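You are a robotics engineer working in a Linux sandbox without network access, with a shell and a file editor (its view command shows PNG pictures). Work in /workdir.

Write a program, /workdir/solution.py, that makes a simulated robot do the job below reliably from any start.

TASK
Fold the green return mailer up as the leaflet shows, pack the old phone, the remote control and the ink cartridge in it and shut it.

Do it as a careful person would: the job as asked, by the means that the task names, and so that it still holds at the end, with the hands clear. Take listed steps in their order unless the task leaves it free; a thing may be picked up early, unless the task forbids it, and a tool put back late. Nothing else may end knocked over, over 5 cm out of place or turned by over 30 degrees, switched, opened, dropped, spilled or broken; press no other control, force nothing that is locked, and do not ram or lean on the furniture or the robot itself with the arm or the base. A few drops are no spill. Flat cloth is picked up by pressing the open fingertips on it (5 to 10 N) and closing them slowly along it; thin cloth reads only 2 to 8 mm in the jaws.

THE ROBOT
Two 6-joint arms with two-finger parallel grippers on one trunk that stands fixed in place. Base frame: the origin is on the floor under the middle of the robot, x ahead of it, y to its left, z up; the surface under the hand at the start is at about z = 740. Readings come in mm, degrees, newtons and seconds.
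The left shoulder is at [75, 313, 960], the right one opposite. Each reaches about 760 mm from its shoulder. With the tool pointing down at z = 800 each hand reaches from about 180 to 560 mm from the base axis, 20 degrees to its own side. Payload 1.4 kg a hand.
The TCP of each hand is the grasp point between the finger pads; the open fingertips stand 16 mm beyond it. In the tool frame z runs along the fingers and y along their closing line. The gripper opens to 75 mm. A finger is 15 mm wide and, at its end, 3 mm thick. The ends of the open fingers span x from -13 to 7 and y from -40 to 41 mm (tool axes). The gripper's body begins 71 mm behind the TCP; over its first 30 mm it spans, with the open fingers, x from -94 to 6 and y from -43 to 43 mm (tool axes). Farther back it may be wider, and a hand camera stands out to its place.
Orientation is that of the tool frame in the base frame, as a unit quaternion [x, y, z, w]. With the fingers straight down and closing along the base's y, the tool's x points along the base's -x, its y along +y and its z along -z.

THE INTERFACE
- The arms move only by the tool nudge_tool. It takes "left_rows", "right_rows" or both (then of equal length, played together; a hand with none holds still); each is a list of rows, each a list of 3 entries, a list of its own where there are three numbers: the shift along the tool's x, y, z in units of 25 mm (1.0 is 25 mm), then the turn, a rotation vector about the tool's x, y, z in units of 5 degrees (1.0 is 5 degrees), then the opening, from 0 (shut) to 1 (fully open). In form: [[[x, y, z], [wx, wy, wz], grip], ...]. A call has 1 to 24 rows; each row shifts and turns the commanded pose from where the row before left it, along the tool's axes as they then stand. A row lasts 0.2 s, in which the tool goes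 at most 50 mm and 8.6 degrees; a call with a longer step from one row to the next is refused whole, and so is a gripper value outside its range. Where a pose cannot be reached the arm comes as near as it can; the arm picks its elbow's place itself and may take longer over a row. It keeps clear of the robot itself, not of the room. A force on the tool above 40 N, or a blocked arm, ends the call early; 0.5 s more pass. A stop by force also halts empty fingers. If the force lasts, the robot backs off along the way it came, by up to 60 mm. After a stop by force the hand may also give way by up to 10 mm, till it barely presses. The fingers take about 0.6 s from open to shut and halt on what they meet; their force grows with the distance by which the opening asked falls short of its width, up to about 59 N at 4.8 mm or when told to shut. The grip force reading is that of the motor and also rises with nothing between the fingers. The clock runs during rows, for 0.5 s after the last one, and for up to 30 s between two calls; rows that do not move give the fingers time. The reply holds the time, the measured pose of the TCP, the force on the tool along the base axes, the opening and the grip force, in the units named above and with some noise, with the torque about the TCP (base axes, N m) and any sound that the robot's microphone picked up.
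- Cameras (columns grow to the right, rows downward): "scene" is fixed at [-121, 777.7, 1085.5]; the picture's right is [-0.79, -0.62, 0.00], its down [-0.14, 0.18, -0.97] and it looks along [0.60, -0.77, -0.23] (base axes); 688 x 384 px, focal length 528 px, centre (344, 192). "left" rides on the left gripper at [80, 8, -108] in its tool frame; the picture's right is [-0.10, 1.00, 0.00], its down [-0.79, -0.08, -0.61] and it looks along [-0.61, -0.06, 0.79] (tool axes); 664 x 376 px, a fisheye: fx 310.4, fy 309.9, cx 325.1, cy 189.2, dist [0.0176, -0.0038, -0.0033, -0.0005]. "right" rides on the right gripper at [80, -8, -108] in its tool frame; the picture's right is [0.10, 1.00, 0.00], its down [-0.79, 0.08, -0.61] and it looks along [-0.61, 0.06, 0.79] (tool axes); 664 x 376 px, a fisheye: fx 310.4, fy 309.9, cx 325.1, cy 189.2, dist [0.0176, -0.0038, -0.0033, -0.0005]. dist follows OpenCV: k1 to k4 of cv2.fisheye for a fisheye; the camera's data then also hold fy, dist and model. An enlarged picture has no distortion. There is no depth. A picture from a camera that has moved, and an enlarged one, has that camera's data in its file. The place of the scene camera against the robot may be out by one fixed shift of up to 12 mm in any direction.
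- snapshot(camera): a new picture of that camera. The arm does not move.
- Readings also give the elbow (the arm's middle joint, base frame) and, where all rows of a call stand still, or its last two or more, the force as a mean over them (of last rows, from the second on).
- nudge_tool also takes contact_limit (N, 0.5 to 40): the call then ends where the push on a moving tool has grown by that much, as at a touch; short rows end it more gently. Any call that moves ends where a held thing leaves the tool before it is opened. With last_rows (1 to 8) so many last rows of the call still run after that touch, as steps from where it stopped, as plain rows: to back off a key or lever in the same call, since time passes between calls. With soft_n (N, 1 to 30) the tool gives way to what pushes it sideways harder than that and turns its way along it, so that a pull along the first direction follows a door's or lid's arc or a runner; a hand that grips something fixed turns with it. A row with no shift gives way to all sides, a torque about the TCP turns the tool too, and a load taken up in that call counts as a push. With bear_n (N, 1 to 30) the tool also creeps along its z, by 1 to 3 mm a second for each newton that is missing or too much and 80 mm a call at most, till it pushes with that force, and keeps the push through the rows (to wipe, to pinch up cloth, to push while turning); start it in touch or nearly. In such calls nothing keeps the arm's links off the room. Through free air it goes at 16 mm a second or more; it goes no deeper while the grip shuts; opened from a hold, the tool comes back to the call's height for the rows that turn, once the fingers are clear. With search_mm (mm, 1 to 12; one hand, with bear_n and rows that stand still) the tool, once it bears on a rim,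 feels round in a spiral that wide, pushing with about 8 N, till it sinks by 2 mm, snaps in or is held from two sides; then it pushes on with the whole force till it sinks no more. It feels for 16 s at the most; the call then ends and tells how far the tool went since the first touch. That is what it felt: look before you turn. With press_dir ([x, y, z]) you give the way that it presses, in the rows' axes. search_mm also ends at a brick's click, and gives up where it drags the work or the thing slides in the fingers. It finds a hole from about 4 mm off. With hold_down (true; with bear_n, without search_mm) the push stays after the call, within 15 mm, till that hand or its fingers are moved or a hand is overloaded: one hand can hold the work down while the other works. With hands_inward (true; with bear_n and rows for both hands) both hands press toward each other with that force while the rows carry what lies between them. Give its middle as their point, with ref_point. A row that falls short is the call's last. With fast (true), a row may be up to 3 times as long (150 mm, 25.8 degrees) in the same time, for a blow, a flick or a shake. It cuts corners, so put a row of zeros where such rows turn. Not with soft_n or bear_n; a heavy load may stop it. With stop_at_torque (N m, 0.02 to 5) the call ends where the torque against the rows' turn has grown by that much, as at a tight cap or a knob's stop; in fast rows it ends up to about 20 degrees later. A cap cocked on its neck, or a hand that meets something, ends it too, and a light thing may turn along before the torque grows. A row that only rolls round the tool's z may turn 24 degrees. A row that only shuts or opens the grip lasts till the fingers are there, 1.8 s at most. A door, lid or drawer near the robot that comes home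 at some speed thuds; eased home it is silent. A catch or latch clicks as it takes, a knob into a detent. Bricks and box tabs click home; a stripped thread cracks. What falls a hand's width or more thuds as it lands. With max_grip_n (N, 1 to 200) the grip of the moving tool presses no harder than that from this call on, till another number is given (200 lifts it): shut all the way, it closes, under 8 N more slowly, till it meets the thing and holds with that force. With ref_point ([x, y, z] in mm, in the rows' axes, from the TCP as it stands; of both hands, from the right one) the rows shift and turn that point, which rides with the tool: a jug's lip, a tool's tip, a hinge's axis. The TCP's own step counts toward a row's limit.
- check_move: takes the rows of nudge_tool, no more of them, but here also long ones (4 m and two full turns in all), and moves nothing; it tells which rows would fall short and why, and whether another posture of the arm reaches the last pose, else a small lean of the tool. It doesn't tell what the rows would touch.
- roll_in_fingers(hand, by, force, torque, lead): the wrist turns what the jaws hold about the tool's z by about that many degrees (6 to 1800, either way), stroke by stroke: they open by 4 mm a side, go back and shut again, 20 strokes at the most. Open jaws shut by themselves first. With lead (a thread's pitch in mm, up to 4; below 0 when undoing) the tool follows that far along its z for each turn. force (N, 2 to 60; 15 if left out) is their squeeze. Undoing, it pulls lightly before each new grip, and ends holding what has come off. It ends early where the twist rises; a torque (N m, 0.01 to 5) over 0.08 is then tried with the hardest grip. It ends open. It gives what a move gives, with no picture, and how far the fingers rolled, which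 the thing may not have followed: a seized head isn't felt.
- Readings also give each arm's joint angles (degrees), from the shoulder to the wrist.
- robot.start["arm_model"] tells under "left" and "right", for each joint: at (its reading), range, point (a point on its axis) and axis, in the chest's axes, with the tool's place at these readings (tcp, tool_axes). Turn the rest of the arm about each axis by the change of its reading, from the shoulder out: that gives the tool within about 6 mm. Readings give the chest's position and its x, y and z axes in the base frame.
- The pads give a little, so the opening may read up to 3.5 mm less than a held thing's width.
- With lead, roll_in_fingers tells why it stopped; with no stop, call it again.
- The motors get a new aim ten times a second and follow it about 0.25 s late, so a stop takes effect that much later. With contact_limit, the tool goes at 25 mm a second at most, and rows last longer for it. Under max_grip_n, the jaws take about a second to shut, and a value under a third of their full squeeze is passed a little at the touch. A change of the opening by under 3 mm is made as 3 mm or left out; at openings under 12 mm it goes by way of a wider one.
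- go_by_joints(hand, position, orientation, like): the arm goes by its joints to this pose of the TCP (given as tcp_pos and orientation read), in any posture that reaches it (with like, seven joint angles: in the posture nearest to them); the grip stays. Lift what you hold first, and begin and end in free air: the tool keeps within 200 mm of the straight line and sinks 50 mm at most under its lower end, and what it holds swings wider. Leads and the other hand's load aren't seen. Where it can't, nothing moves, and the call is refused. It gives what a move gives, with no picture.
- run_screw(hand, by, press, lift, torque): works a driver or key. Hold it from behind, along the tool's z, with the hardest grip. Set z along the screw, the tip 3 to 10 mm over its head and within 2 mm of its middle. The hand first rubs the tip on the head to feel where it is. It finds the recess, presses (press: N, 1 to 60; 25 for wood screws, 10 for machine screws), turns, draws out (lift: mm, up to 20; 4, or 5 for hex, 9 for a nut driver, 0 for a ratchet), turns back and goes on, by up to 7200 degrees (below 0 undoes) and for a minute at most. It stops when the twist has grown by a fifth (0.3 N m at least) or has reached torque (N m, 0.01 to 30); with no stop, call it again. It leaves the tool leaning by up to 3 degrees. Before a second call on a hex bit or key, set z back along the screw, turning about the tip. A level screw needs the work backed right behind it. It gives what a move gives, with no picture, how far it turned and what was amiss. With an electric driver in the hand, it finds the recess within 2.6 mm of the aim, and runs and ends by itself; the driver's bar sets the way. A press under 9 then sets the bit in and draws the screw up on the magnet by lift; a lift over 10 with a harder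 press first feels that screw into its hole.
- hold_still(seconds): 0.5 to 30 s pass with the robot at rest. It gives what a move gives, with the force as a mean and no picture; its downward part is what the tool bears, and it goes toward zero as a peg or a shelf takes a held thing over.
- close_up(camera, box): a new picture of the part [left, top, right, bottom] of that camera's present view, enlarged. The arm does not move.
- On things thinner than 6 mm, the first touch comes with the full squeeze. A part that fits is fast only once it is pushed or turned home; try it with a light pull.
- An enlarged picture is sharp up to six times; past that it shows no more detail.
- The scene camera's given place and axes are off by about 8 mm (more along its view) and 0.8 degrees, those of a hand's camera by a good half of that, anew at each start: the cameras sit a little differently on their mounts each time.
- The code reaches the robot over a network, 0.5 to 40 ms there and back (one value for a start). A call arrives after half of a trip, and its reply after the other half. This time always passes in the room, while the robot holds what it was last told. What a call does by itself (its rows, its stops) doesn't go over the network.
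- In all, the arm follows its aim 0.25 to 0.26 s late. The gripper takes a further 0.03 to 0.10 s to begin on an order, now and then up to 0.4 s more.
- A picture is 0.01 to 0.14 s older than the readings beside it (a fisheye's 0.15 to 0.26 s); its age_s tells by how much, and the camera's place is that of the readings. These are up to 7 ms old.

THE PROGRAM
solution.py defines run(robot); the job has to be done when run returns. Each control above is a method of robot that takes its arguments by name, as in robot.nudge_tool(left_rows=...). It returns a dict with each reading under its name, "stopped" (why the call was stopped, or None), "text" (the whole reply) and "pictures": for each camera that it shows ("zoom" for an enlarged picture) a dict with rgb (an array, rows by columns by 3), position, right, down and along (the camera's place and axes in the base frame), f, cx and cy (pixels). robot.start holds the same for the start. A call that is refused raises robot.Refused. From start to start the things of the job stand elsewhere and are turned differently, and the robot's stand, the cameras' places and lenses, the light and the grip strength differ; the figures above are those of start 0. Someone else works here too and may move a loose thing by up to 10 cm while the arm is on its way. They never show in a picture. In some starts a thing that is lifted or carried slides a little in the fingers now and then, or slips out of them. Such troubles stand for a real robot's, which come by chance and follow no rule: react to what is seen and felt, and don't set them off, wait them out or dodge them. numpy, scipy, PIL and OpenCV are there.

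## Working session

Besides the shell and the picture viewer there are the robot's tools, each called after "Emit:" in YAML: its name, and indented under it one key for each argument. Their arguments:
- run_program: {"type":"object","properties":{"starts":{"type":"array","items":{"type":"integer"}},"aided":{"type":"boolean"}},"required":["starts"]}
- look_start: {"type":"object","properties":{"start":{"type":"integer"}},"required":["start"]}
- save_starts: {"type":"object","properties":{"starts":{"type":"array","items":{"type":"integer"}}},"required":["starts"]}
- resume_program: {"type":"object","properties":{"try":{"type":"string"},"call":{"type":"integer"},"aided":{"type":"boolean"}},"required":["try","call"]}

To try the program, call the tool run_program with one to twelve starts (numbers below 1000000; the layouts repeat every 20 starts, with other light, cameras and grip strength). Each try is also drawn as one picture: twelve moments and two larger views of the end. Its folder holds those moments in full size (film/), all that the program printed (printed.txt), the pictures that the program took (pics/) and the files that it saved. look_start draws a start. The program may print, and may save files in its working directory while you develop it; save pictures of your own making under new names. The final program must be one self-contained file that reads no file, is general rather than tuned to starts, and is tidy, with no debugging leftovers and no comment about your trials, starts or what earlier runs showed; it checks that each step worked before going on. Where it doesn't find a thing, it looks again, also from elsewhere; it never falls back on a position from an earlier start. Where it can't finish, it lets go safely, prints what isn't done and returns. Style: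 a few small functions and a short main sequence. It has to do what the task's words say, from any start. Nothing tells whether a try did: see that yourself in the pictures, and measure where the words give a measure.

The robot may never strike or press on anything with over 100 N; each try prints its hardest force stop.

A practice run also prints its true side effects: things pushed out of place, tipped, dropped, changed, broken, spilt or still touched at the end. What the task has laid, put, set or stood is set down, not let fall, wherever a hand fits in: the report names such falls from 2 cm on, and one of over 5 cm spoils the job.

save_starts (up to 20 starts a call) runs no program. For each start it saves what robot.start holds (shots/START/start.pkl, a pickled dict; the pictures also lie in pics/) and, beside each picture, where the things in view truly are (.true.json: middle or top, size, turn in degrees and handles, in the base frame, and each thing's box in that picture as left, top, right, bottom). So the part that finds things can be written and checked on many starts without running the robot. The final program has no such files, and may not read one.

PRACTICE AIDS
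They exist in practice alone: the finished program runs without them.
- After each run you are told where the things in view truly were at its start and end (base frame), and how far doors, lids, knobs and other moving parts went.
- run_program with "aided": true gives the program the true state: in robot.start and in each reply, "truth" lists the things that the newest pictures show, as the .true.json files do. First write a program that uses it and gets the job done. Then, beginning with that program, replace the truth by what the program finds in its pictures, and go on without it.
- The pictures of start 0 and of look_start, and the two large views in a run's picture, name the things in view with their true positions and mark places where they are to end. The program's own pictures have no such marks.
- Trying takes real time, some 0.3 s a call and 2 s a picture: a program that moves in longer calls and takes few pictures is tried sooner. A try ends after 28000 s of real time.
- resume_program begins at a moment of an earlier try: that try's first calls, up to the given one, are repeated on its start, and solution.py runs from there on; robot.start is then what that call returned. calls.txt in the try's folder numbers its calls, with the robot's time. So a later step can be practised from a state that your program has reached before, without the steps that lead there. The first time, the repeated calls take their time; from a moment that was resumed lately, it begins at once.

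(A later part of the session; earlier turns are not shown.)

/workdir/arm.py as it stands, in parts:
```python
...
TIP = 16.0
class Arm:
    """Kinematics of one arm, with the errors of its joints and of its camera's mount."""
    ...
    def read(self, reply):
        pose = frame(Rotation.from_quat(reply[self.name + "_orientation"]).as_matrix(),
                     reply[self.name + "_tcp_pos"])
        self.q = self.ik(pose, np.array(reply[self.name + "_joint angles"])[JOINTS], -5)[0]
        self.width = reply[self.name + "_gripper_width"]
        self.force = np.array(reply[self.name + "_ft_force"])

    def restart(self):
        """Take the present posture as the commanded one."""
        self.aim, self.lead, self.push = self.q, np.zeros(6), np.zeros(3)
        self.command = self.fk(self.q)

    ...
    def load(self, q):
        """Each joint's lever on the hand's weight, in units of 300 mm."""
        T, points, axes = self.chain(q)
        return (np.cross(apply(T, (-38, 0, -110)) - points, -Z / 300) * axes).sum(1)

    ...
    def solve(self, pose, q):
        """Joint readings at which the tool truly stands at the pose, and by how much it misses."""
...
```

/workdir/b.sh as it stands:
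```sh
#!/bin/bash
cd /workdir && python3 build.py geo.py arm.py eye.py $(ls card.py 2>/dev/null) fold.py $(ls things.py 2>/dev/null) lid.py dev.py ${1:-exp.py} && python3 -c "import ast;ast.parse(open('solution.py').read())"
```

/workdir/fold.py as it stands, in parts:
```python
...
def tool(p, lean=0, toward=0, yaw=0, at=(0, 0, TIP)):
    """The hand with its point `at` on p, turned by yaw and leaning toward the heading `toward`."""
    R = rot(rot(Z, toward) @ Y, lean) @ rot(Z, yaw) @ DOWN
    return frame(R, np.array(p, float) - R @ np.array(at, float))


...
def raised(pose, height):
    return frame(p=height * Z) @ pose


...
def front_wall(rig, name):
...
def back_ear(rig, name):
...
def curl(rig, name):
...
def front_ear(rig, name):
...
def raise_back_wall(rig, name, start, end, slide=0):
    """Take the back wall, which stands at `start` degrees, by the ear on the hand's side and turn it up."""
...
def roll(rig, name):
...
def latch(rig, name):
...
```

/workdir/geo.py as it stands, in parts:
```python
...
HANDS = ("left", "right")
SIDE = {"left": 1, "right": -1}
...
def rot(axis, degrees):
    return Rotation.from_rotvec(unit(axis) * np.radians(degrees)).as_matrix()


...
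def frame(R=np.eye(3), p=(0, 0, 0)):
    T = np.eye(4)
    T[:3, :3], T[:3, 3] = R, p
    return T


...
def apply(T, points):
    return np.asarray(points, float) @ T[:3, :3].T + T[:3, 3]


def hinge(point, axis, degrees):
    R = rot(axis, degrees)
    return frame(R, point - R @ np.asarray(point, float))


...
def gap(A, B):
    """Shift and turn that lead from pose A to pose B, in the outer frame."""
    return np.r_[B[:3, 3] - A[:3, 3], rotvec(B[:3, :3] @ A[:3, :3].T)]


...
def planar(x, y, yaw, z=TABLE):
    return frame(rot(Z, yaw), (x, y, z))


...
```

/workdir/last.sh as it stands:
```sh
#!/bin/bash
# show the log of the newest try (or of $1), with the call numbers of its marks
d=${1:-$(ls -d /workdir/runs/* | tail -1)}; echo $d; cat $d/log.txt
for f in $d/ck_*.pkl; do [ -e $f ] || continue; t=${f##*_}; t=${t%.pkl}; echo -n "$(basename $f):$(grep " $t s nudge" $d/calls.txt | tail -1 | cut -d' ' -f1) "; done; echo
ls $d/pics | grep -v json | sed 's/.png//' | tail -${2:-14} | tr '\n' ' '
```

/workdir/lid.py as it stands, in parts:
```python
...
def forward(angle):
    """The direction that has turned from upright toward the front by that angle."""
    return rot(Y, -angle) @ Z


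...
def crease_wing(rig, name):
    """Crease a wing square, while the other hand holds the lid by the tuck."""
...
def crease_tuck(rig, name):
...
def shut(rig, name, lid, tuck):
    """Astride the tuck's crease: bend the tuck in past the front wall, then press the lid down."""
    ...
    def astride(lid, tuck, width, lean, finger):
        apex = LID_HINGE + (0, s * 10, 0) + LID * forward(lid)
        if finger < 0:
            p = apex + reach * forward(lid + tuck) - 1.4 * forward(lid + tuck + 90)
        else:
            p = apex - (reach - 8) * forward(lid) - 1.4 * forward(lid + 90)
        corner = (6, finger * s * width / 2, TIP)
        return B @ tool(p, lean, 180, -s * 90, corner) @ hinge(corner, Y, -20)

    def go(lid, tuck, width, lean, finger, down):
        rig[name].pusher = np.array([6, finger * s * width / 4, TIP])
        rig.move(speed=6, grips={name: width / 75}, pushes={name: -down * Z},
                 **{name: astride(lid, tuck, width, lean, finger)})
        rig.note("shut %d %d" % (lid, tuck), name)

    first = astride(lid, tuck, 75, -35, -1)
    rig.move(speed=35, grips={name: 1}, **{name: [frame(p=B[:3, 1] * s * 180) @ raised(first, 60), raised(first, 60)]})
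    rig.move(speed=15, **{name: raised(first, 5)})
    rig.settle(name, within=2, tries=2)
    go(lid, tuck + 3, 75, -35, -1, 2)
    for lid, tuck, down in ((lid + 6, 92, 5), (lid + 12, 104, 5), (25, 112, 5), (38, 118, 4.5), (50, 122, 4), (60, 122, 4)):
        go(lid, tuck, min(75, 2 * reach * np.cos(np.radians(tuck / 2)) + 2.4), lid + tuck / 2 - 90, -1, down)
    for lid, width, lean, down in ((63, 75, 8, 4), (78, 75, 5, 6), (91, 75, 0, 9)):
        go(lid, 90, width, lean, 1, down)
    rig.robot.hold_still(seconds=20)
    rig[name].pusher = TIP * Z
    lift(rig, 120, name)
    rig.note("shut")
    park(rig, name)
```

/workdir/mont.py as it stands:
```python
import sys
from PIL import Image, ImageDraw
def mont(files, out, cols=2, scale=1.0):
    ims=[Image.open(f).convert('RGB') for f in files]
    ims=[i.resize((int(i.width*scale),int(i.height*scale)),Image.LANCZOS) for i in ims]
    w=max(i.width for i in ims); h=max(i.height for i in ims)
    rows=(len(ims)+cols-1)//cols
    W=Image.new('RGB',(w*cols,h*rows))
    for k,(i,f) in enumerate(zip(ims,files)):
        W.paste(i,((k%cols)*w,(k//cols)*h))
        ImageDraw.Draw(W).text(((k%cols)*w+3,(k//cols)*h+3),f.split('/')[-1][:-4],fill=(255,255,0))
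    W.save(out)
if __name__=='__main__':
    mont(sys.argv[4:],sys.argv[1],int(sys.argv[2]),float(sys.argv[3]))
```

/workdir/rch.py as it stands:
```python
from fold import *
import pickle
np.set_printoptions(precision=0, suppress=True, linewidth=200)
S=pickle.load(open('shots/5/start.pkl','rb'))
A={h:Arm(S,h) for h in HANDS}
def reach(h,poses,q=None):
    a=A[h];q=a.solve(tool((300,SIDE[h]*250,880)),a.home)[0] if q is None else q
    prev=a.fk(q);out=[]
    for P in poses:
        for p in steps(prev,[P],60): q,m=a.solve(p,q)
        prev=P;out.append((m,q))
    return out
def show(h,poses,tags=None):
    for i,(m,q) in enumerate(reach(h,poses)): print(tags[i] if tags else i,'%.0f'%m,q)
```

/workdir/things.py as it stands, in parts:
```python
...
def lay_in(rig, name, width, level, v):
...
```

```bash
cd /workdir && python3 - <<'E'
from rch import *
LH=np.array([57.4,0,74.5]);fw=lambda a:rot(Y,-a)@Z
def ast(B,lid,tuck,w,lean,tilt,s=1):
    p=LH+(0,s*10,0)+109.4*fw(lid)+50*fw(lid+tuck);c=(6,-s*w/2,TIP)
    return B@tool(p,lean,180,-s*90,c)@hinge(c,Y,-tilt)
for bx in (345,380):
  for by in (40,0,-40):
    B=planar(bx,by,0)
    for tilt in (20,35):
        r=reach('left',[raised(ast(B,0,70,75,-35,tilt),50),ast(B,0,70,75,-35,tilt),ast(B,6,92,72,-38,tilt),ast(B,60,122,51,31,tilt)])
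        print(bx,by,tilt,[int(m) for m,q in r],r[0][1],r[-1][1])
E
```

```text
345 40 20 [152, 119, 113, 0] [ 28.  65.   4.  86.  56. -60.] [ 53.   9. 136.  -0. 101. -46.]
345 40 35 [110, 62, 28, 0] [ 23.  61.  16.  86.  44. -61.] [ 46.   4. 148. -17.  85. -52.]
345 0 20 [120, 97, 85, 0] [ 32.  64.  10.  86.  54. -55.] [ 58.  15. 128.   3. 103. -42.]
345 0 35 [128, 78, 27, 0] [ 28.  55.  30.  86.  43. -54.] [ 52.   9. 141. -16.  89. -48.]
345 -40 20 [120, 109, 118, 0] [ 36.  59.  20.  86.  53. -50.] [ 61.  21. 119.   6. 105. -39.]
345 -40 35 [67, 38, 43, 0] [ 32.  66.  10.  86.  42. -48.] [ 56.  15. 133. -14.  92. -45.]
380 40 20 [158, 148, 161, 0] [ 26.  58.  21.  86.  56. -62.] [ 48.  13. 131.   0.  98. -50.]
380 40 35 [111, 78, 126, 0] [ 22.  66.   9.  86.  44. -62.] [ 41.   9. 142. -15.  81. -55.]
380 0 20 [122, 105, 103, 0] [ 30.  66.   9.  86.  55. -57.] [ 53.  19. 123.   3. 100. -46.]
380 0 35 [118, 115, 120, 0] [ 26.  60.  21.  86.  43. -56.] [ 47.  14. 135. -14.  85. -51.]
380 -40 20 [85, 70, 70, 0] [ 33.  55.  31.  84.  53. -50.] [ 56.  25. 114.   7. 102. -43.]
380 -40 35 [74, 58, 49, 0] [ 30.  66.  11.  86.  42. -49.] [ 51.  19. 128. -12.  88. -48.]
```

```bash
cd /workdir && python3 - <<'E'
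from rch import *
LH=np.array([57.4,0,74.5]);fw=lambda a:rot(Y,-a)@Z
def ast(B,lid,tuck,w,lean,tilt,s=1):
    p=LH+(0,s*10,0)+109.4*fw(lid)+50*fw(lid+tuck);c=(6,-s*w/2,TIP)
    return B@tool(p,lean,180,-s*90,c)@hinge(c,Y,-tilt)
for bx,by in ((345,30),(345,-30),(380,30),(380,-30)):
    B=planar(bx,by,0);out=[]
    for tilt in (20,35,45,55,65):
        ls=list(range(0,-50,-5));r=reach('left',[raised(ast(B,0,70,75,l,tilt),25) for l in ls])
        ok=[l for l,(m,q) in zip(ls,r) if m<1]
        e=reach('left',[ast(B,60,122,51,31,tilt)])[0][0]
        out.append((tilt,min(ok) if ok else None,int(e)))
    print(bx,by,out)
E
```

```text
345 30 [(20, -10, 0), (35, -20, 0), (45, -30, 0), (55, -40, 0), (65, -45, 0)]
345 -30 [(20, -5, 0), (35, -20, 0), (45, -30, 0), (55, -45, 0), (65, -45, 0)]
380 30 [(20, 0, 0), (35, -15, 0), (45, -20, 0), (55, -30, 0), (65, -45, 0)]
380 -30 [(20, None, 0), (35, -10, 0), (45, -25, 0), (55, -40, 0), (65, -45, 0)]
```

```bash
cd /workdir && python3 - <<'E'
s=open('lid.py').read()
s=s.replace("@ hinge(corner, Y, -20)","@ hinge(corner, Y, -np.interp(lid, (60, 90), (58, 25)))")
s=s.replace("[frame(p=B[:3, 1] * s * 180) @ raised(first, 60), raised(first, 60)]","[frame(p=B[:3, 1] * s * 110) @ raised(first, 20), raised(first, 20)]")
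s=s.replace("first = astride(lid, tuck, 75, -35, -1)","first = astride(lid, tuck, 75, -32, -1)").replace("go(lid, tuck + 3, 75, -35, -1, 2)","go(lid, tuck + 3, 75, -32, -1, 2)").replace("lid + tuck / 2 - 90, -1, down","max(-32, lid + tuck / 2 - 90), -1, down")
open('lid.py','w').write(s)
E
./b.sh
```

```text
(no output)
```

Emit:
resume_program:
  try: "068_start5"
  call: 738
  aided: true

```text
start 5: the program ran to its end; ended at 1120 s after 32 calls; force stops 0; side effects: old phone was dropped, not set down; old phone was let fall 7 cm into its place; picture: runs/070_start5/film.png
truly, at the start (base frame, mm): green return mailer middle [303.0, 58.0, 741.0], turned -92.0 degrees; old phone middle [527.0, -242.0, 748.0], turned -64.0 degrees; green return mailer inside top [307.0, 57.0, 743.0], turned -92.0 degrees; remote control middle [517.0, 308.0, 748.0], turned -3.0 degrees; ink cartridge middle [599.0, 212.0, 748.0], turned -90.0 degrees; green return mailer right wall top middle [297.0, -117.0, 741.0], turned to 0.0 degrees (shut 90.0, open 0.0); green return mailer right outer wall middle [298.0, -77.0, 741.0], turned to -0.0 degrees (shut 90.0, open 0.0); green return mailer right inner wall middle [295.0, -156.0, 741.0], turned to 0.0 degrees (shut 90.0, open 0.0); green return mailer right back ear middle [390.0, -66.0, 741.0], turned to 0.0 degrees (shut 90.0, open 0.0); green return mailer right front ear middle [207.0, -59.0, 741.0], turned to -0.0 degrees (shut 90.0, open 0.0); green return mailer right lid wing middle [483.0, -63.0, 741.0], turned to 0.0 degrees (shut 90.0, open 0.0); green return mailer back wall middle [397.0, 54.0, 741.0], turned to -0.0 degrees (shut 90.0, open 0.0); green return mailer front wall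 middle [211.0, 61.0, 741.0], turned to -0.0 degrees (shut 90.0, open 0.0); green return mailer lid middle [488.0, 51.0, 741.0], turned to -0.0 degrees (shut 90.0, open 0.0); green return mailer left inner wall middle [311.0, 271.0, 741.0], turned to 0.0 degrees (shut 90.0, open 0.0); green return mailer left back ear middle [399.0, 174.0, 741.0], turned to 0.0 degrees (shut 90.0, open 0.0)
truly, at the end (base frame, mm): green return mailer middle [352.0, 30.0, 741.0], turned -98.0 degrees; old phone middle [363.0, -153.0, 748.0], turned -28.0 degrees; green return mailer inside top [356.0, 30.0, 743.0], turned -98.0 degrees; remote control middle [377.0, 14.0, 751.0], turned -5.0 degrees; ink cartridge middle [370.0, 15.0, 767.0], turned 173.0 degrees; green return mailer left lid wing middle [366.0, 116.0, 844.0], turned to 91.6 degrees (shut 90.0, open 0.0); green return mailer left wall top middle [366.0, 125.0, 815.0], turned to 78.5 degrees (shut 90.0, open 0.0); green return mailer left front ear middle [334.0, 129.0, 777.0], turned to 89.5 degrees (shut 90.0, open 0.0); green return mailer left outer wall middle [366.0, 128.0, 778.0], turned to 89.7 degrees (shut 90.0, open 0.0); green return mailer left inner wall middle [365.0, 121.0, 780.0], turned to 100.9 degrees (shut 90.0, open 0.0); green return mailer right lid wing middle [342.0, -56.0, 844.0], turned to 88.9 degrees (shut 90.0, open 0.0); green return mailer right wall top middle [338.0, -64.0, 815.0], turned to 78.1 degrees (shut 90.0, open 0.0); green return mailer tuck flap middle [315.0, 36.0, 892.0], turned to 78.5 degrees (shut 90.0, open 0.0); green return mailer right outer wall middle [338.0, -67.0, 778.0], turned to 89.7 degrees (shut 90.0, open 0.0); green return mailer right back ear middle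 [369.0, -68.0, 776.0], turned to 89.5 degrees (shut 90.0, open 0.0); green return mailer right inner wall middle [339.0, -60.0, 780.0], turned to 101.2 degrees (shut 90.0, open 0.0)
truly, parts that move: green return mailer right wall top turns from 90 (shut) to 0 (open) degrees: 0 at the start, 0 to 78.3 on the way, 78.1 at the end; green return mailer right outer wall turns from 90 (shut) to 0 (open) degrees: -0 at the start, -0 to 89.7 on the way, 89.7 at the end; green return mailer right inner wall turns from 90 (shut) to 0 (open) degrees: 0 at the start, 0 to 101.2 on the way, 101.2 at the end; green return mailer right back ear turns from 90 (shut) to 0 (open) degrees: 0 at the start, 0 to 89.5 on the way, 89.5 at the end; green return mailer right front ear turns from 90 (shut) to 0 (open) degrees: -0 at the start, -0 to -0 on the way, -0 at the end; green return mailer right lid wing turns from 90 (shut) to 0 (open) degrees: 0 at the start, 0 to 89 on the way, 88.9 at the end; green return mailer back wall turns from 90 (shut) to 0 (open) degrees: -0 at the start, -0 to 91.1 on the way, 91 at the end; green return mailer front wall turns from 90 (shut) to 0 (open) degrees: -0 at the start, -0 to 89.7 on the way, 89.6 at the end
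```

```bash
cd /workdir && ./last.sh | grep -v pinched
```

```text
/workdir/runs/070_start5
restored /workdir/runs/068_start5/ck_tuck_1060.9.pkl 0.49999999999994316
shut -1 75 R[ 45  -7 179] off[-2 -0 -4] w75 Lid=2 Tuck=76
shut 4 92 R[ 29 -11 148] off[ -2  -4 -15] w72 Lid=9 Tuck=108
shut 10 104 R[ 20 -13 140] off[ -1  -6 -11] w64 Lid=12 Tuck=116
shut 25 112 R[  2 -14 128] off[ -3  -7 -10] w57 Lid=24 Tuck=125 [365,25,741 y-6 t0]
shut 38 118 R[-10 -14 114] off[-5 -7 -9] w53 Lid=39 Tuck=129 [364,25,741 y-7 t0]
shut 50 122 R[-17 -13  99] off[ -4  -6 -10] w50 Lid=53 Tuck=132
shut 60 122 R[-21 -12  87] off[-4 -5 -9] w51 Lid=64
shut 63 90 R[-33 -12 101] off[ 7 -5 -5] w75 Lid=53 Tuck=107 [358,27,741 y-9 t0]
shut 78 90 R[-35  -6  97] off[11 -1  6] w75 [358,29,741 y-9 t0]
shut 91 90 R[-33  -4  95] off[14  0 18] w75
shut Lid=33 Tuck=78 [352,30,741 y-8 t0]
MARK shut 1120.0
ck_shut_1120.0.pkl:769 
846_zoom 
```

```bash
cd /workdir && python3 - <<'E'
s=open('lid.py').read()
a=s.index('    for lid, tuck, down in');b=s.index('    rig.robot.hold_still(seconds=20)')
s=s[:a]+'''    for lid, tuck, down in ((lid + 6, 90, 3), (lid + 12, 100, 3), (25, 106, 3.5), (38, 114, 3.5), (50, 118, 3.5), (60, 118, 3.5),
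                            (68, 114, 3.5)):
        go(lid, tuck, min(75, 2 * reach * np.cos(np.radians(tuck / 2)) + 2.4), np.clip(lid + tuck / 2 - 90, -32, 24), -1, down)
    B = frame(p=gap(rig[name].goal, rig[name].pose)[:3] * (1, 1, 0)) @ B
    for lid, width, lean, down in ((76, 75, 3, 7), (91, 75, -3, 11)):
        go(lid, 90, width, lean, 1, down)
'''+s[b:]
s=s.replace("apex - (reach - 8) * forward(lid)","apex - reach * forward(lid)").replace("np.array([6, finger * s * width / 4, TIP])","np.array([6, (finger > 0) * s * width / 2, TIP])")
open('lid.py','w').write(s)
E
./b.sh
```

```text
(no output)
```

Emit:
resume_program:
  try: "068_start5"
  call: 738
  aided: true

```text
start 5: the program ran to its end; ended at 1120 s after 32 calls; force stops 0; side effects: old phone was dropped, not set down; old phone was let fall 7 cm into its place; picture: runs/071_start5/film.png
truly, at the start (base frame, mm): green return mailer middle [303.0, 58.0, 741.0], turned -92.0 degrees; old phone middle [527.0, -242.0, 748.0], turned -64.0 degrees; green return mailer inside top [307.0, 57.0, 743.0], turned -92.0 degrees; remote control middle [517.0, 308.0, 748.0], turned -3.0 degrees; ink cartridge middle [599.0, 212.0, 748.0], turned -90.0 degrees; green return mailer right wall top middle [297.0, -117.0, 741.0], turned to 0.0 degrees (shut 90.0, open 0.0); green return mailer right outer wall middle [298.0, -77.0, 741.0], turned to -0.0 degrees (shut 90.0, open 0.0); green return mailer right inner wall middle [295.0, -156.0, 741.0], turned to 0.0 degrees (shut 90.0, open 0.0); green return mailer right back ear middle [390.0, -66.0, 741.0], turned to 0.0 degrees (shut 90.0, open 0.0); green return mailer right front ear middle [207.0, -59.0, 741.0],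 turned to -0.0 degrees (shut 90.0, open 0.0); green return mailer right lid wing middle [483.0, -63.0, 741.0], turned to 0.0 degrees (shut 90.0, open 0.0); green return mailer back wall middle [397.0, 54.0, 741.0], turned to -0.0 degrees (shut 90.0, open 0.0); green return mailer front wall middle [211.0, 61.0, 741.0], turned to -0.0 degrees (shut 90.0, open 0.0); green return mailer lid middle [488.0, 51.0, 741.0], turned to -0.0 degrees (shut 90.0, open 0.0); green return mailer left inner wall middle [311.0, 271.0, 741.0], turned to 0.0 degrees (shut 90.0, open 0.0); green return mailer left back ear middle [399.0, 174.0, 741.0], turned to 0.0 degrees (shut 90.0, open 0.0)
truly, at the end (base frame, mm): green return mailer middle [359.0, 26.0, 741.0], turned -99.0 degrees; old phone middle [363.0, -153.0, 748.0], turned -28.0 degrees; green return mailer inside top [363.0, 25.0, 743.0], turned -99.0 degrees; remote control middle [383.0, 11.0, 751.0], turned -6.0 degrees; ink cartridge middle [377.0, 12.0, 767.0], turned 173.0 degrees; green return mailer left wall top middle [373.0, 120.0, 815.0], turned to 78.5 degrees (shut 90.0, open 0.0); green return mailer left front ear middle [341.0, 125.0, 777.0], turned to 89.5 degrees (shut 90.0, open 0.0); green return mailer left outer wall middle [373.0, 123.0, 778.0], turned to 89.7 degrees (shut 90.0, open 0.0); green return mailer left inner wall middle [372.0, 116.0, 780.0], turned to 100.8 degrees (shut 90.0, open 0.0); green return mailer left lid wing middle [373.0, 111.0, 785.0], turned to 91.6 degrees (shut 90.0, open 0.0); green return mailer right wall top middle [344.0, -68.0, 815.0], turned to 78.2 degrees (shut 90.0, open 0.0); green return mailer right outer wall middle [344.0, -71.0, 778.0], turned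 to 89.7 degrees (shut 90.0, open 0.0); green return mailer right back ear middle [375.0, -73.0, 776.0], turned to 89.5 degrees (shut 90.0, open 0.0); green return mailer right inner wall middle [345.0, -64.0, 780.0], turned to 101.1 degrees (shut 90.0, open 0.0); green return mailer right lid wing middle [348.0, -61.0, 785.0], turned to 89.2 degrees (shut 90.0, open 0.0); green return mailer lid middle [359.0, 26.0, 812.0], turned to 91.4 degrees (shut 90.0, open 0.0)
truly, parts that move: green return mailer right wall top turns from 90 (shut) to 0 (open) degrees: 0 at the start, 0 to 78.3 on the way, 78.2 at the end; green return mailer right outer wall turns from 90 (shut) to 0 (open) degrees: -0 at the start, -0 to 89.7 on the way, 89.7 at the end; green return mailer right inner wall turns from 90 (shut) to 0 (open) degrees: 0 at the start, 0 to 101.1 on the way, 101.1 at the end; green return mailer right back ear turns from 90 (shut) to 0 (open) degrees: 0 at the start, 0 to 89.5 on the way, 89.5 at the end; green return mailer right front ear turns from 90 (shut) to 0 (open) degrees: -0 at the start, -0 to -0 on the way, -0 at the end; green return mailer right lid wing turns from 90 (shut) to 0 (open) degrees: 0 at the start, 0 to 89.2 on the way, 89.2 at the end; green return mailer back wall turns from 90 (shut) to 0 (open) degrees: -0 at the start, -0 to 91.1 on the way, 91 at the end; green return mailer front wall turns from 90 (shut) to 0 (open) degrees: -0 at the start, -0 to 89.7 on the way, 89.3 at the end
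```

```bash
cd /workdir && ./last.sh | grep -v pinched
```

```text
/workdir/runs/071_start5
restored /workdir/runs/068_start5/ck_tuck_1060.9.pkl 0.49999999999994316
shut -1 75 R[ 44  -8 176] off[-2 -1 -8] w75 Lid=3 Tuck=78
shut 4 90 R[ 30  -9 157] off[-1 -2 -8] w75 Lid=8 Tuck=97
shut 10 100 R[ 19 -10 148] off[-2 -3 -6] w67 Lid=11 Tuck=107
shut 25 106 R[  1 -11 136] off[-3 -4 -4] w61 Lid=23 Tuck=114 [366,25,741 y-5 t0]
shut 38 114 R[-14 -11 121] off[-7 -4 -3] w55 Lid=38 Tuck=119 [365,25,741 y-5 t0]
shut 50 118 R[-21 -11 104] off[-6 -4 -5] w52 Lid=52 Tuck=124 [364,25,741 y-6 t0]
shut 60 118 R[-21  -7  93] off[-3  0 -2] w52 Lid=62 [369,28,741 y-6 t0]
shut 68 114 R[-20  -1  84] off[-1  5  2] w55 Lid=71 Tuck=119 [374,32,741 y-6 t0]
shut 76 90 R[-36  -8  83] off[ 2 -7 -9] w75 Lid=80 Tuck=98 [359,26,741 y-9 t0]
shut 91 90 R[-39  -6  76] off[ 1 -6 -3] w75 Lid=91 Tuck=88
shut
MARK shut 1120.1
ck_shut_1120.1.pkl:769 
846_zoom 
```

```bash
cd /workdir
mkdir -p keep && cp *.py keep/ && python3 mont.py v/a.png 2 0.8 runs/071_start5/pics/846_zoom.png runs/068_start5/pics/812_zoom.png
```

```text
(no output)
```

View /workdir/v/a.png

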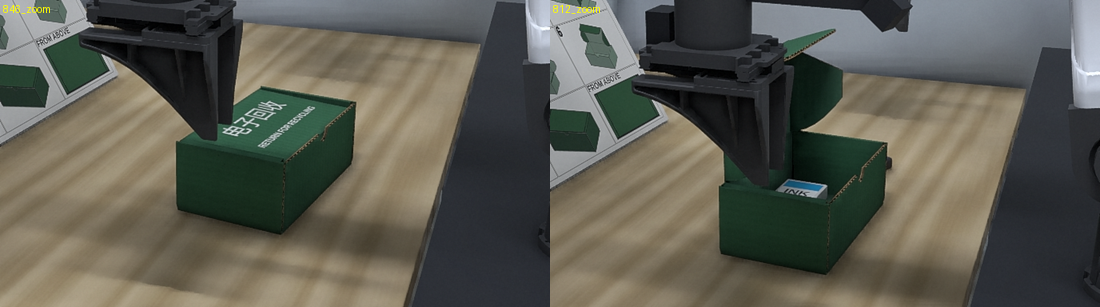

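```bash
cd /workdir && cat > dry.py <<'E'
from lid import *
import pickle
S=pickle.load(open('shots/5/start.pkl','rb'))
PARTS=np.array([(95,0,-115),(108,0,-115),(95,12,-104),(95,-12,-104),(-94,43,-60),(-94,-43,-60),(-94,43,-100),(-94,-43,-100),(6,43,-66),(6,-43,-66),(6,40,16),(6,-40,16)],float)
class Bot:
    def hold_still(self,seconds): pass
class Dry(Rig):
    def __init__(s,box):
        s.robot=Bot();s.arms={h:Arm(S,h) for h in HANDS};s.heard=['click'];s.box=box;s.minx=999;s.far=[];s.worst=0
        s.angle=dict(lo=28,ro=28,lt=0,rt=0,li=40,ri=40)
        for h in HANDS:
            a=s[h];a.q=a.solve(tool((320,SIDE[h]*290,900)),a.home)[0];a.restart()
    def send(s,rows,**o):
        for h,r in rows.items():
            a=s[h];a.q=a.aim;a.width=max(2,a.grip*75)
            for _,T in r:
                p=apply(T,PARTS);m=(p[:,2]>795)&(p[:,2]<870)
                if m.any(): s.minx=min(s.minx,p[m,0].min())
                if h=='left': s.far+=list(p)+list(apply(T,[(-44+50*np.cos(t),50*np.sin(t),-190) for t in range(6)]))
        s.heard=['click']
    def anchor(s,h): s[h].restart()
    def settle(s,*a,**k): pass
    def note(s,*a): pass
def test(op,x,y,yaw=0):
    r=Dry(planar(x,y,yaw))
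    try: op(r)
    except Failed as e: return 'X',r
    return ('p' if r.minx<175 else '.'),r
def table(name,op,xs=(310,325,340,355,370,385,400),ys=(-130,-90,-50,0,50,90)):
    print(name.ljust(12),' | '.join(''.join(test(op,x,y)[0] for x in xs) for y in ys),flush=True)
E
(python3 - <<'E' > /tmp/o1 &
from dry import *
table('front L',lambda r:front_wall(r,'left'))
table('back ear L',lambda r:back_ear(r,'left'))
table('curl L',lambda r:curl(r,'left'))
table('front ear L',lambda r:front_ear(r,'left'))
table('raise0 L',lambda r:raise_back_wall(r,'left',0,47))
table('raise1 L',lambda r:raise_back_wall(r,'left',47,90))
E
python3 - <<'E' > /tmp/o2
from dry import *
table('roll L',lambda r:roll(r,'left'))
table('latch L',lambda r:latch(r,'left'))
table('wing L',lambda r:crease_wing(r,'left'))
table('tuck L',lambda r:crease_tuck(r,'left'))
table('shut L',lambda r:shut(r,'left',0,70))
table('lay L',lambda r:lay_in(r,'left',44,0,-14))
E
wait); sleep 20; echo "x=310..400 step 15 | y=-130,-90,-50,0,50,90"; cat /tmp/o1 /tmp/o2
```

```text
x=310..400 step 15 | y=-130,-90,-50,0,50,90
front L      pXXXXXX | pp..XXX | pp....X | pp..... | pp..... | pp.....
back ear L   XXXXXXX | ..XXXXX | .....XX | ....... | ....... | .......
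curl L       ....XXX | ....... | ....... | ....... | p...... | p......
front ear L  XXX.... | ....... | ....... | ....... | ....... | .......
raise0 L     ..XXXXX | ....XXX | .....XX | ....... | ....... | .......
raise1 L     p...XXX | p.....X | p...... | p...... | pp..... | pp.....
roll L       pp..... | pp..... | pp..... | pp..... | pp..... | pp.....
latch L      pp..... | pp..... | pp..... | pp..... | pp..... | pp.....
wing L       XXXXXXX | XXXXXXX | pppp... | pppp... | pppp... | XXXXXXX
tuck L       ....... | ....... | ....... | ....... | X...... | XXXX...
shut L       ....... | ....... | ......X | ...XXXX | XXXXXXX | XXXXXXX
lay L        .XXXXXX | ......X | ....... | ....... | ....... | .......
```

```bash
cd /workdir && ls && wc -l *.py && cat geo.py arm.py
```

```text
arm.py
b.sh
build.py
cal1.py
cal2.py
cal3.py
col.npy
dev.py
dry.py
exp.py
eye.py
fitcol.py
fold.py
geo.py
keep
last.sh
lay.py
lib.py
lid.py
mont.py
pics
rch.py
rect.py
rect2.py
runs
shots
solution.py
start0
t.py
t2.py
things.py
v
vis.py
   259 arm.py
     5 build.py
    20 cal1.py
    41 cal2.py
    15 cal3.py
   130 dev.py
    30 dry.py
     3 exp.py
   145 eye.py
    54 fitcol.py
   281 fold.py
    90 geo.py
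     8 lay.py
    59 lib.py
   113 lid.py
    14 mont.py
    14 rch.py
    25 rect.py
    14 rect2.py
  1077 solution.py
    16 t.py
    32 t2.py
    54 things.py
    68 vis.py
  2567 total
import re

import cv2
import numpy as np
from scipy.spatial.transform import Rotation

# ---------------------------------------------------------------- geometry

X, Y, Z = np.eye(3)
DOWN = np.diag([-1.0, 1.0, -1.0])
TABLE = 740.0
HANDS = ("left", "right")
SIDE = {"left": 1, "right": -1}


class Failed(Exception):
    """A step did not work and cannot be put right."""


def unit(v):
    v = np.asarray(v, float)
    return v / np.linalg.norm(v)


def rot(axis, degrees):
    return Rotation.from_rotvec(unit(axis) * np.radians(degrees)).as_matrix()


def rotvec(R):
    return np.degrees(Rotation.from_matrix(R).as_rotvec())


def frame(R=np.eye(3), p=(0, 0, 0)):
    T = np.eye(4)
    T[:3, :3], T[:3, 3] = R, p
    return T


def inv(T):
    return frame(T[:3, :3].T, -T[:3, :3].T @ T[:3, 3])


def apply(T, points):
    return np.asarray(points, float) @ T[:3, :3].T + T[:3, 3]


def hinge(point, axis, degrees):
    R = rot(axis, degrees)
    return frame(R, point - R @ np.asarray(point, float))


def twist(x):
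    return frame(Rotation.from_rotvec(np.radians(x[3:6])).as_matrix(), x[:3])


def gap(A, B):
    """Shift and turn that lead from pose A to pose B, in the outer frame."""
    return np.r_[B[:3, 3] - A[:3, 3], rotvec(B[:3, :3] @ A[:3, :3].T)]


def blend(A, B, t):
    d = gap(A, B) * t
    return frame(twist(d)[:3, :3] @ A[:3, :3], A[:3, 3] + d[:3])


def planar(x, y, yaw, z=TABLE):
    return frame(rot(Z, yaw), (x, y, z))


def heading(T):
    return np.degrees(np.arctan2(T[1, 0], T[0, 0]))


def square(axes):
    u, _, vt = np.linalg.svd(np.array(axes, float).T)
    return u @ vt


def minimise(misses, x, soft, rounds):
    """Gauss-Newton that discounts misses beyond `soft`: the best x, its misses and its covariance."""
    x = np.array(x, float)
    for _ in range(rounds):
        r = misses(x)
        J = np.array([(misses(x + d) - r) / 0.01 for d in 0.01 * np.eye(len(x))]).T
        for _ in range(4):
            weighted = J.T / (1 + (r / soft) ** 2)
            step = -np.linalg.solve(weighted @ J, weighted @ r)
            x, r = x + step, r + J @ step
    return x, misses(x), np.linalg.inv(weighted @ J)

from geo import *
# -------------------------------------------------------------------- arms

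JOINTS = [0, 1, 3, 4, 5, 6]
FRICTION = np.array([0.37, 0.3, 0.83, 0.6, 0.65, 0.6])  # degrees that an unloaded joint trails its aim
LOAD_FRICTION = np.array([0, 0.72, 0, 1.2, 0, 0])
STIFFNESS = np.array([80, 80, 80, 10, 10, 10]) * 1000 * np.radians(1) ** 2  # N mm for a degree of lag and of turn
TIP = 16.0


class Arm:
    """Kinematics of one arm, with the errors of its joints and of its camera's mount."""

    def __init__(self, start, name):
        model, chest = start["arm_model"][name], np.array(start["chest position"])
        self.name = name
        self.home = np.array(model["at"])[JOINTS]
        self.range = np.array(model["range"])[JOINTS]
        self.points = np.array(model["point"])[JOINTS] + chest
        self.axes = np.array([unit(model["axis"][j]) for j in JOINTS])
        self.cross = [np.cross(np.eye(3), a) for a in self.axes]
        self.tool = frame(square(model["tool_axes"]), model["tcp"] + chest)
        self.q = self.home
        self.read(start)
        self.given_mount = inv(self.fk(self.q)) @ camera_pose(start["pictures"][name])
        self.set_errors(np.zeros(18))
        self.grip, self.pusher = 1.0, TIP * Z
        self.restart()

    def set_errors(self, errors):
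        self.errors = errors
        self.offset, self.shift, self.sag = errors[:6], errors[6:9], errors[9:12]
        self.mount = frame(twist(errors[12:])[:3, :3] @ self.given_mount[:3, :3],
                           self.given_mount[:3, 3] + errors[12:15])

    def read(self, reply):
        pose = frame(Rotation.from_quat(reply[self.name + "_orientation"]).as_matrix(),
                     reply[self.name + "_tcp_pos"])
        self.q = self.ik(pose, np.array(reply[self.name + "_joint angles"])[JOINTS], -5)[0]
        self.width = reply[self.name + "_gripper_width"]
        self.force = np.array(reply[self.name + "_ft_force"])

    def restart(self):
        """Take the present posture as the commanded one."""
        self.aim, self.lead, self.push = self.q, np.zeros(6), np.zeros(3)
        self.command = self.fk(self.q)

    def chain(self, q):
        R, p, points, axes = np.eye(3), np.zeros(3), [], []
        for point, axis, K, t in zip(self.points, self.axes, self.cross, np.radians(q - self.home)):
            points.append(R @ point + p)
            axes.append(R @ axis)
            R = R @ (np.eye(3) + np.sin(t) * K + (1 - np.cos(t)) * K @ K)
            p = points[-1] - R @ point
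        return frame(R, p) @ self.tool, np.array(points), np.array(axes)

    def fk(self, q):
        return self.chain(q)[0]

    def jacobian(self, q):
        T, points, axes = self.chain(q)
        return T, np.vstack([np.radians(np.cross(axes, T[:3, 3] - points).T), axes.T])

    def ik(self, pose, q, margin=0.0):
        weight = np.array([1, 1, 1, 3, 3, 3.0])
        for _ in range(40):
            T, J = self.jacobian(q)
            miss, J = gap(T, pose) * weight, J * weight[:, None]
            if np.linalg.norm(miss) < 0.03:
                break
            step = np.linalg.solve(J.T @ J + 0.02 * np.eye(6), J.T @ miss)
            q = np.clip(q + step * min(1, 20 / np.abs(step).max()),
                        self.range[:, 0] + margin, self.range[:, 1] - margin)
        return q, np.linalg.norm(miss)

    def load(self, q):
        """Each joint's lever on the hand's weight, in units of 300 mm."""
        T, points, axes = self.chain(q)
        return (np.cross(apply(T, (-38, 0, -110)) - points, -Z / 300) * axes).sum(1)

    def friction(self, q):
        return FRICTION + LOAD_FRICTION * np.abs(self.load(q))

    def bend(self, q):
        """True joint angles less the read ones."""
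        return self.offset + np.r_[0, self.sag, 0, 0] * self.load(q)

    def true(self, q):
        return frame(p=self.shift) @ self.fk(q + self.bend(q))

    def solve(self, pose, q):
        """Joint readings at which the tool truly stands at the pose, and by how much it misses."""
        miss = 0
        for _ in range(2):
            bend = self.bend(q)
            q, miss = self.ik(frame(p=-self.shift) @ pose, q + bend, -4)
            q = q - bend
        kept = np.clip(q, self.range[:, 0] + 2.5, self.range[:, 1] - 2.5)
        return kept, miss + 4 * np.abs(kept - q).sum()

    @property
    def pose(self):
        return self.true(self.q)

    @property
    def goal(self):
        return self.true(self.aim)

    def row(self, aim, lead, grip):
        """The next row toward the given joint aim, and the pose that it commands."""
        T, J = self.jacobian(aim)
        effort = np.r_[self.push, np.radians(np.cross(T[:3, :3] @ self.pusher, self.push))] @ J
        target = self.fk(aim + lead + effort / STIFFNESS)
        step = gap(self.command, target)
        part = min(1, 48 / (np.linalg.norm(step[:3]) + 1e-9), 8.3 / (np.linalg.norm(step[3:]) + 1e-9))
        back = self.command[:3, :3].T
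        self.command = blend(self.command, target, part)
        self.aim, self.lead, self.grip, self.arrived = aim, lead, grip, part == 1
        row = [(back @ step[:3] * part / 25).tolist(), (back @ step[3:] * part / 5).tolist(), float(grip)]
        return row, self.command

    def lead_for(self, aim):
        """The lead that overcomes each joint's friction on the way to the aim."""
        friction = self.friction(aim)
        return np.clip(self.lead + 8 * (aim - self.aim), -friction, friction)


def camera_pose(picture):
    return frame(square([picture["right"], picture["down"], picture["along"]]), picture["position"])


def steps(start, poses, speed):
    """Poses at most `speed` mm apart along a path through the given ones."""
    path = []
    for pose in poses:
        d = gap(start, pose)
        n = int(np.ceil(max(np.linalg.norm(d[:3]) / speed, np.linalg.norm(d[3:]) / min(7, speed / 2), 1e-6)))
        path += [blend(start, pose, (i + 1) / n) for i in range(n)]
        start = pose
    return path


class Rig:
    """The robot: moves in true poses, and keeps what is known of the mailer."""

    def __init__(self, robot):
        self.robot = robot
        self.arms = {name: Arm(robot.start, name) for name in HANDS}
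        self.heard = []

    def __getitem__(self, name):
        return self.arms[name]

    def send(self, rows, **options):
        """Send rows, each with the pose that it commands; if a slip of the grip ends them, tell at which."""
        for first in range(0, len(next(iter(rows.values()))), 24):
            self.reply = reply = self.robot.nudge_tool(
                **{name + "_rows": [row for row, _ in r[first:first + 24]] for name, r in rows.items()}, **options)
            self.heard += [str(reply[key]) for key in reply if "sound" in key or "hear" in key]
            for arm in self.arms.values():
                arm.read(reply)
            short = [str(reply[key]) for key in reply if "out of reach" in key]
            if reply["stopped"] or short:
                at = re.search(r"row (\d+)", str(short or reply["text"]))
                at = first + (int(at[1]) - 1 if at else 0)
                for name, r in rows.items():
                    if reply["stopped"]:
                        self[name].restart()
                    else:
                        self[name].aim, self[name].command = self[name].q, blend(r[max(at - 1, 0)][1], r[at][1], 0.5)
                if "held thing left" not in str(reply["stopped"]):
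                    raise Failed("a move was cut short: %s" % (reply["stopped"] or short[0]))
                return at

    def play(self, paths, grips, pushes):
        """Play paths of equal length, one pose to a row, while the pushes change evenly to the given ones."""
        plans, rows, stages = {name: [] for name in paths}, {name: [] for name in paths}, []
        pushes = {name: pushes.get(name, self[name].push) for name in paths}
        for name, path in paths.items():
            q = self[name].aim
            for pose in path:
                q, miss = self[name].solve(pose, q)
                if miss > 8:
                    raise Failed("the %s hand cannot reach %s" % (name, pose[:3, 3].round()))
                plans[name].append(q)
        for done, aims in enumerate(zip(*plans.values())):
            for name, push in pushes.items():
                self[name].push = self[name].push + (push - self[name].push) / (len(plans[name]) - done)
            leads = [self[name].lead_for(aim) for name, aim in zip(plans, aims)]
            while not stages or stages[-1] < done or not all(self[name].arrived for name in plans):
                stages.append(done)
                for name, aim, lead in zip(plans, aims, leads):
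                    rows[name].append(self[name].row(aim, lead, grips.get(name, self[name].grip)))
        at = self.send(rows)
        if at is not None:
            self.play({name: path[stages[at]:] for name, path in paths.items()}, grips, pushes)

    def move(self, speed=25, grips={}, pushes={}, **ways):
        """Move one hand or both, each to a pose or through a list of poses; both arrive together."""
        paths = {name: steps(self[name].goal, way if isinstance(way, list) else [way], speed)
                 for name, way in ways.items()}
        count = max(map(len, paths.values()))
        for name, path in paths.items():
            path = [self[name].goal] + path
            at = np.arange(1, count + 1) * (len(path) - 1) / count
            paths[name] = [blend(path[min(int(t), len(path) - 2)], path[min(int(t), len(path) - 2) + 1],
                                 t - min(int(t), len(path) - 2)) for t in at]
        self.play(paths, grips, pushes)

    def hold(self, count=1, **grips):
        """Stand still for some rows, with new openings if any are given."""
        self.send({name: [self[name].row(self[name].aim, self[name].lead, grips.get(name, self[name].grip))
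                          for _ in range(count)] for name in grips or HANDS})

    def squeeze(self, name, force, grip=0):
        """Shut the fingers on what lies between them with that force."""
        arm = self[name]
        self.send({name: [arm.row(arm.aim, arm.lead, grip) for _ in range(4)]}, max_grip_n=force)

    def settle(self, *names, within=0.8, tries=5):
        """In free air: work each joint up to its aim."""
        before = {name: np.inf for name in names}
        self.hold(1)
        for _ in range(tries):
            rows = {}
            for name in names:
                arm = self[name]
                off = gap(arm.pose, arm.goal)
                if np.linalg.norm(off[:3]) > within or np.linalg.norm(off[3:]) > within:
                    miss, friction = arm.aim - arm.q, arm.friction(arm.q)
                    stuck = np.abs(arm.q - before[name]) < 0.02
                    lead = np.where(miss * arm.lead > 0, arm.lead + miss + 0.15 * stuck * friction * np.sign(miss),
                                    0.85 * friction * np.sign(miss))
                    lead = np.clip(np.where(np.abs(miss) > 0.06 + 0.1 * (np.arange(6) > 2), lead, arm.lead), -3, 3)
                    rows[name], before[name] = [arm.row(arm.aim, lead, arm.grip) for _ in range(3)], arm.q
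            if not rows:
                return
            self.send(rows)

    def anchor(self, name):
        """In free air: command the aim outright, since stops and opening a grip shift the commanded pose."""
        arm = self[name]
        arm.command, arm.lead, arm.push = arm.fk(arm.aim), np.zeros(6), np.zeros(3)
        arm.read(self.robot.go_by_joints(hand=name, position=arm.command[:3, 3].tolist(),
                                         orientation=Rotation.from_matrix(arm.command[:3, :3]).as_quat().tolist(),
                                         like=np.insert(arm.aim, 2, 0).tolist()))

    def look(self, name):
        """A picture of a hand's camera, with the joint readings that belong to it."""
        picture = self.robot.snapshot(camera=name)["pictures"][name]
        arm = self[name]
        picture["hand"] = name
        picture["q"] = arm.ik(camera_pose(picture) @ inv(arm.given_mount), arm.q, -5)[0]
        return picture

    def camera(self, picture):
        arm = self[picture["hand"]]
        return arm.true(picture["q"]) @ arm.mount
```

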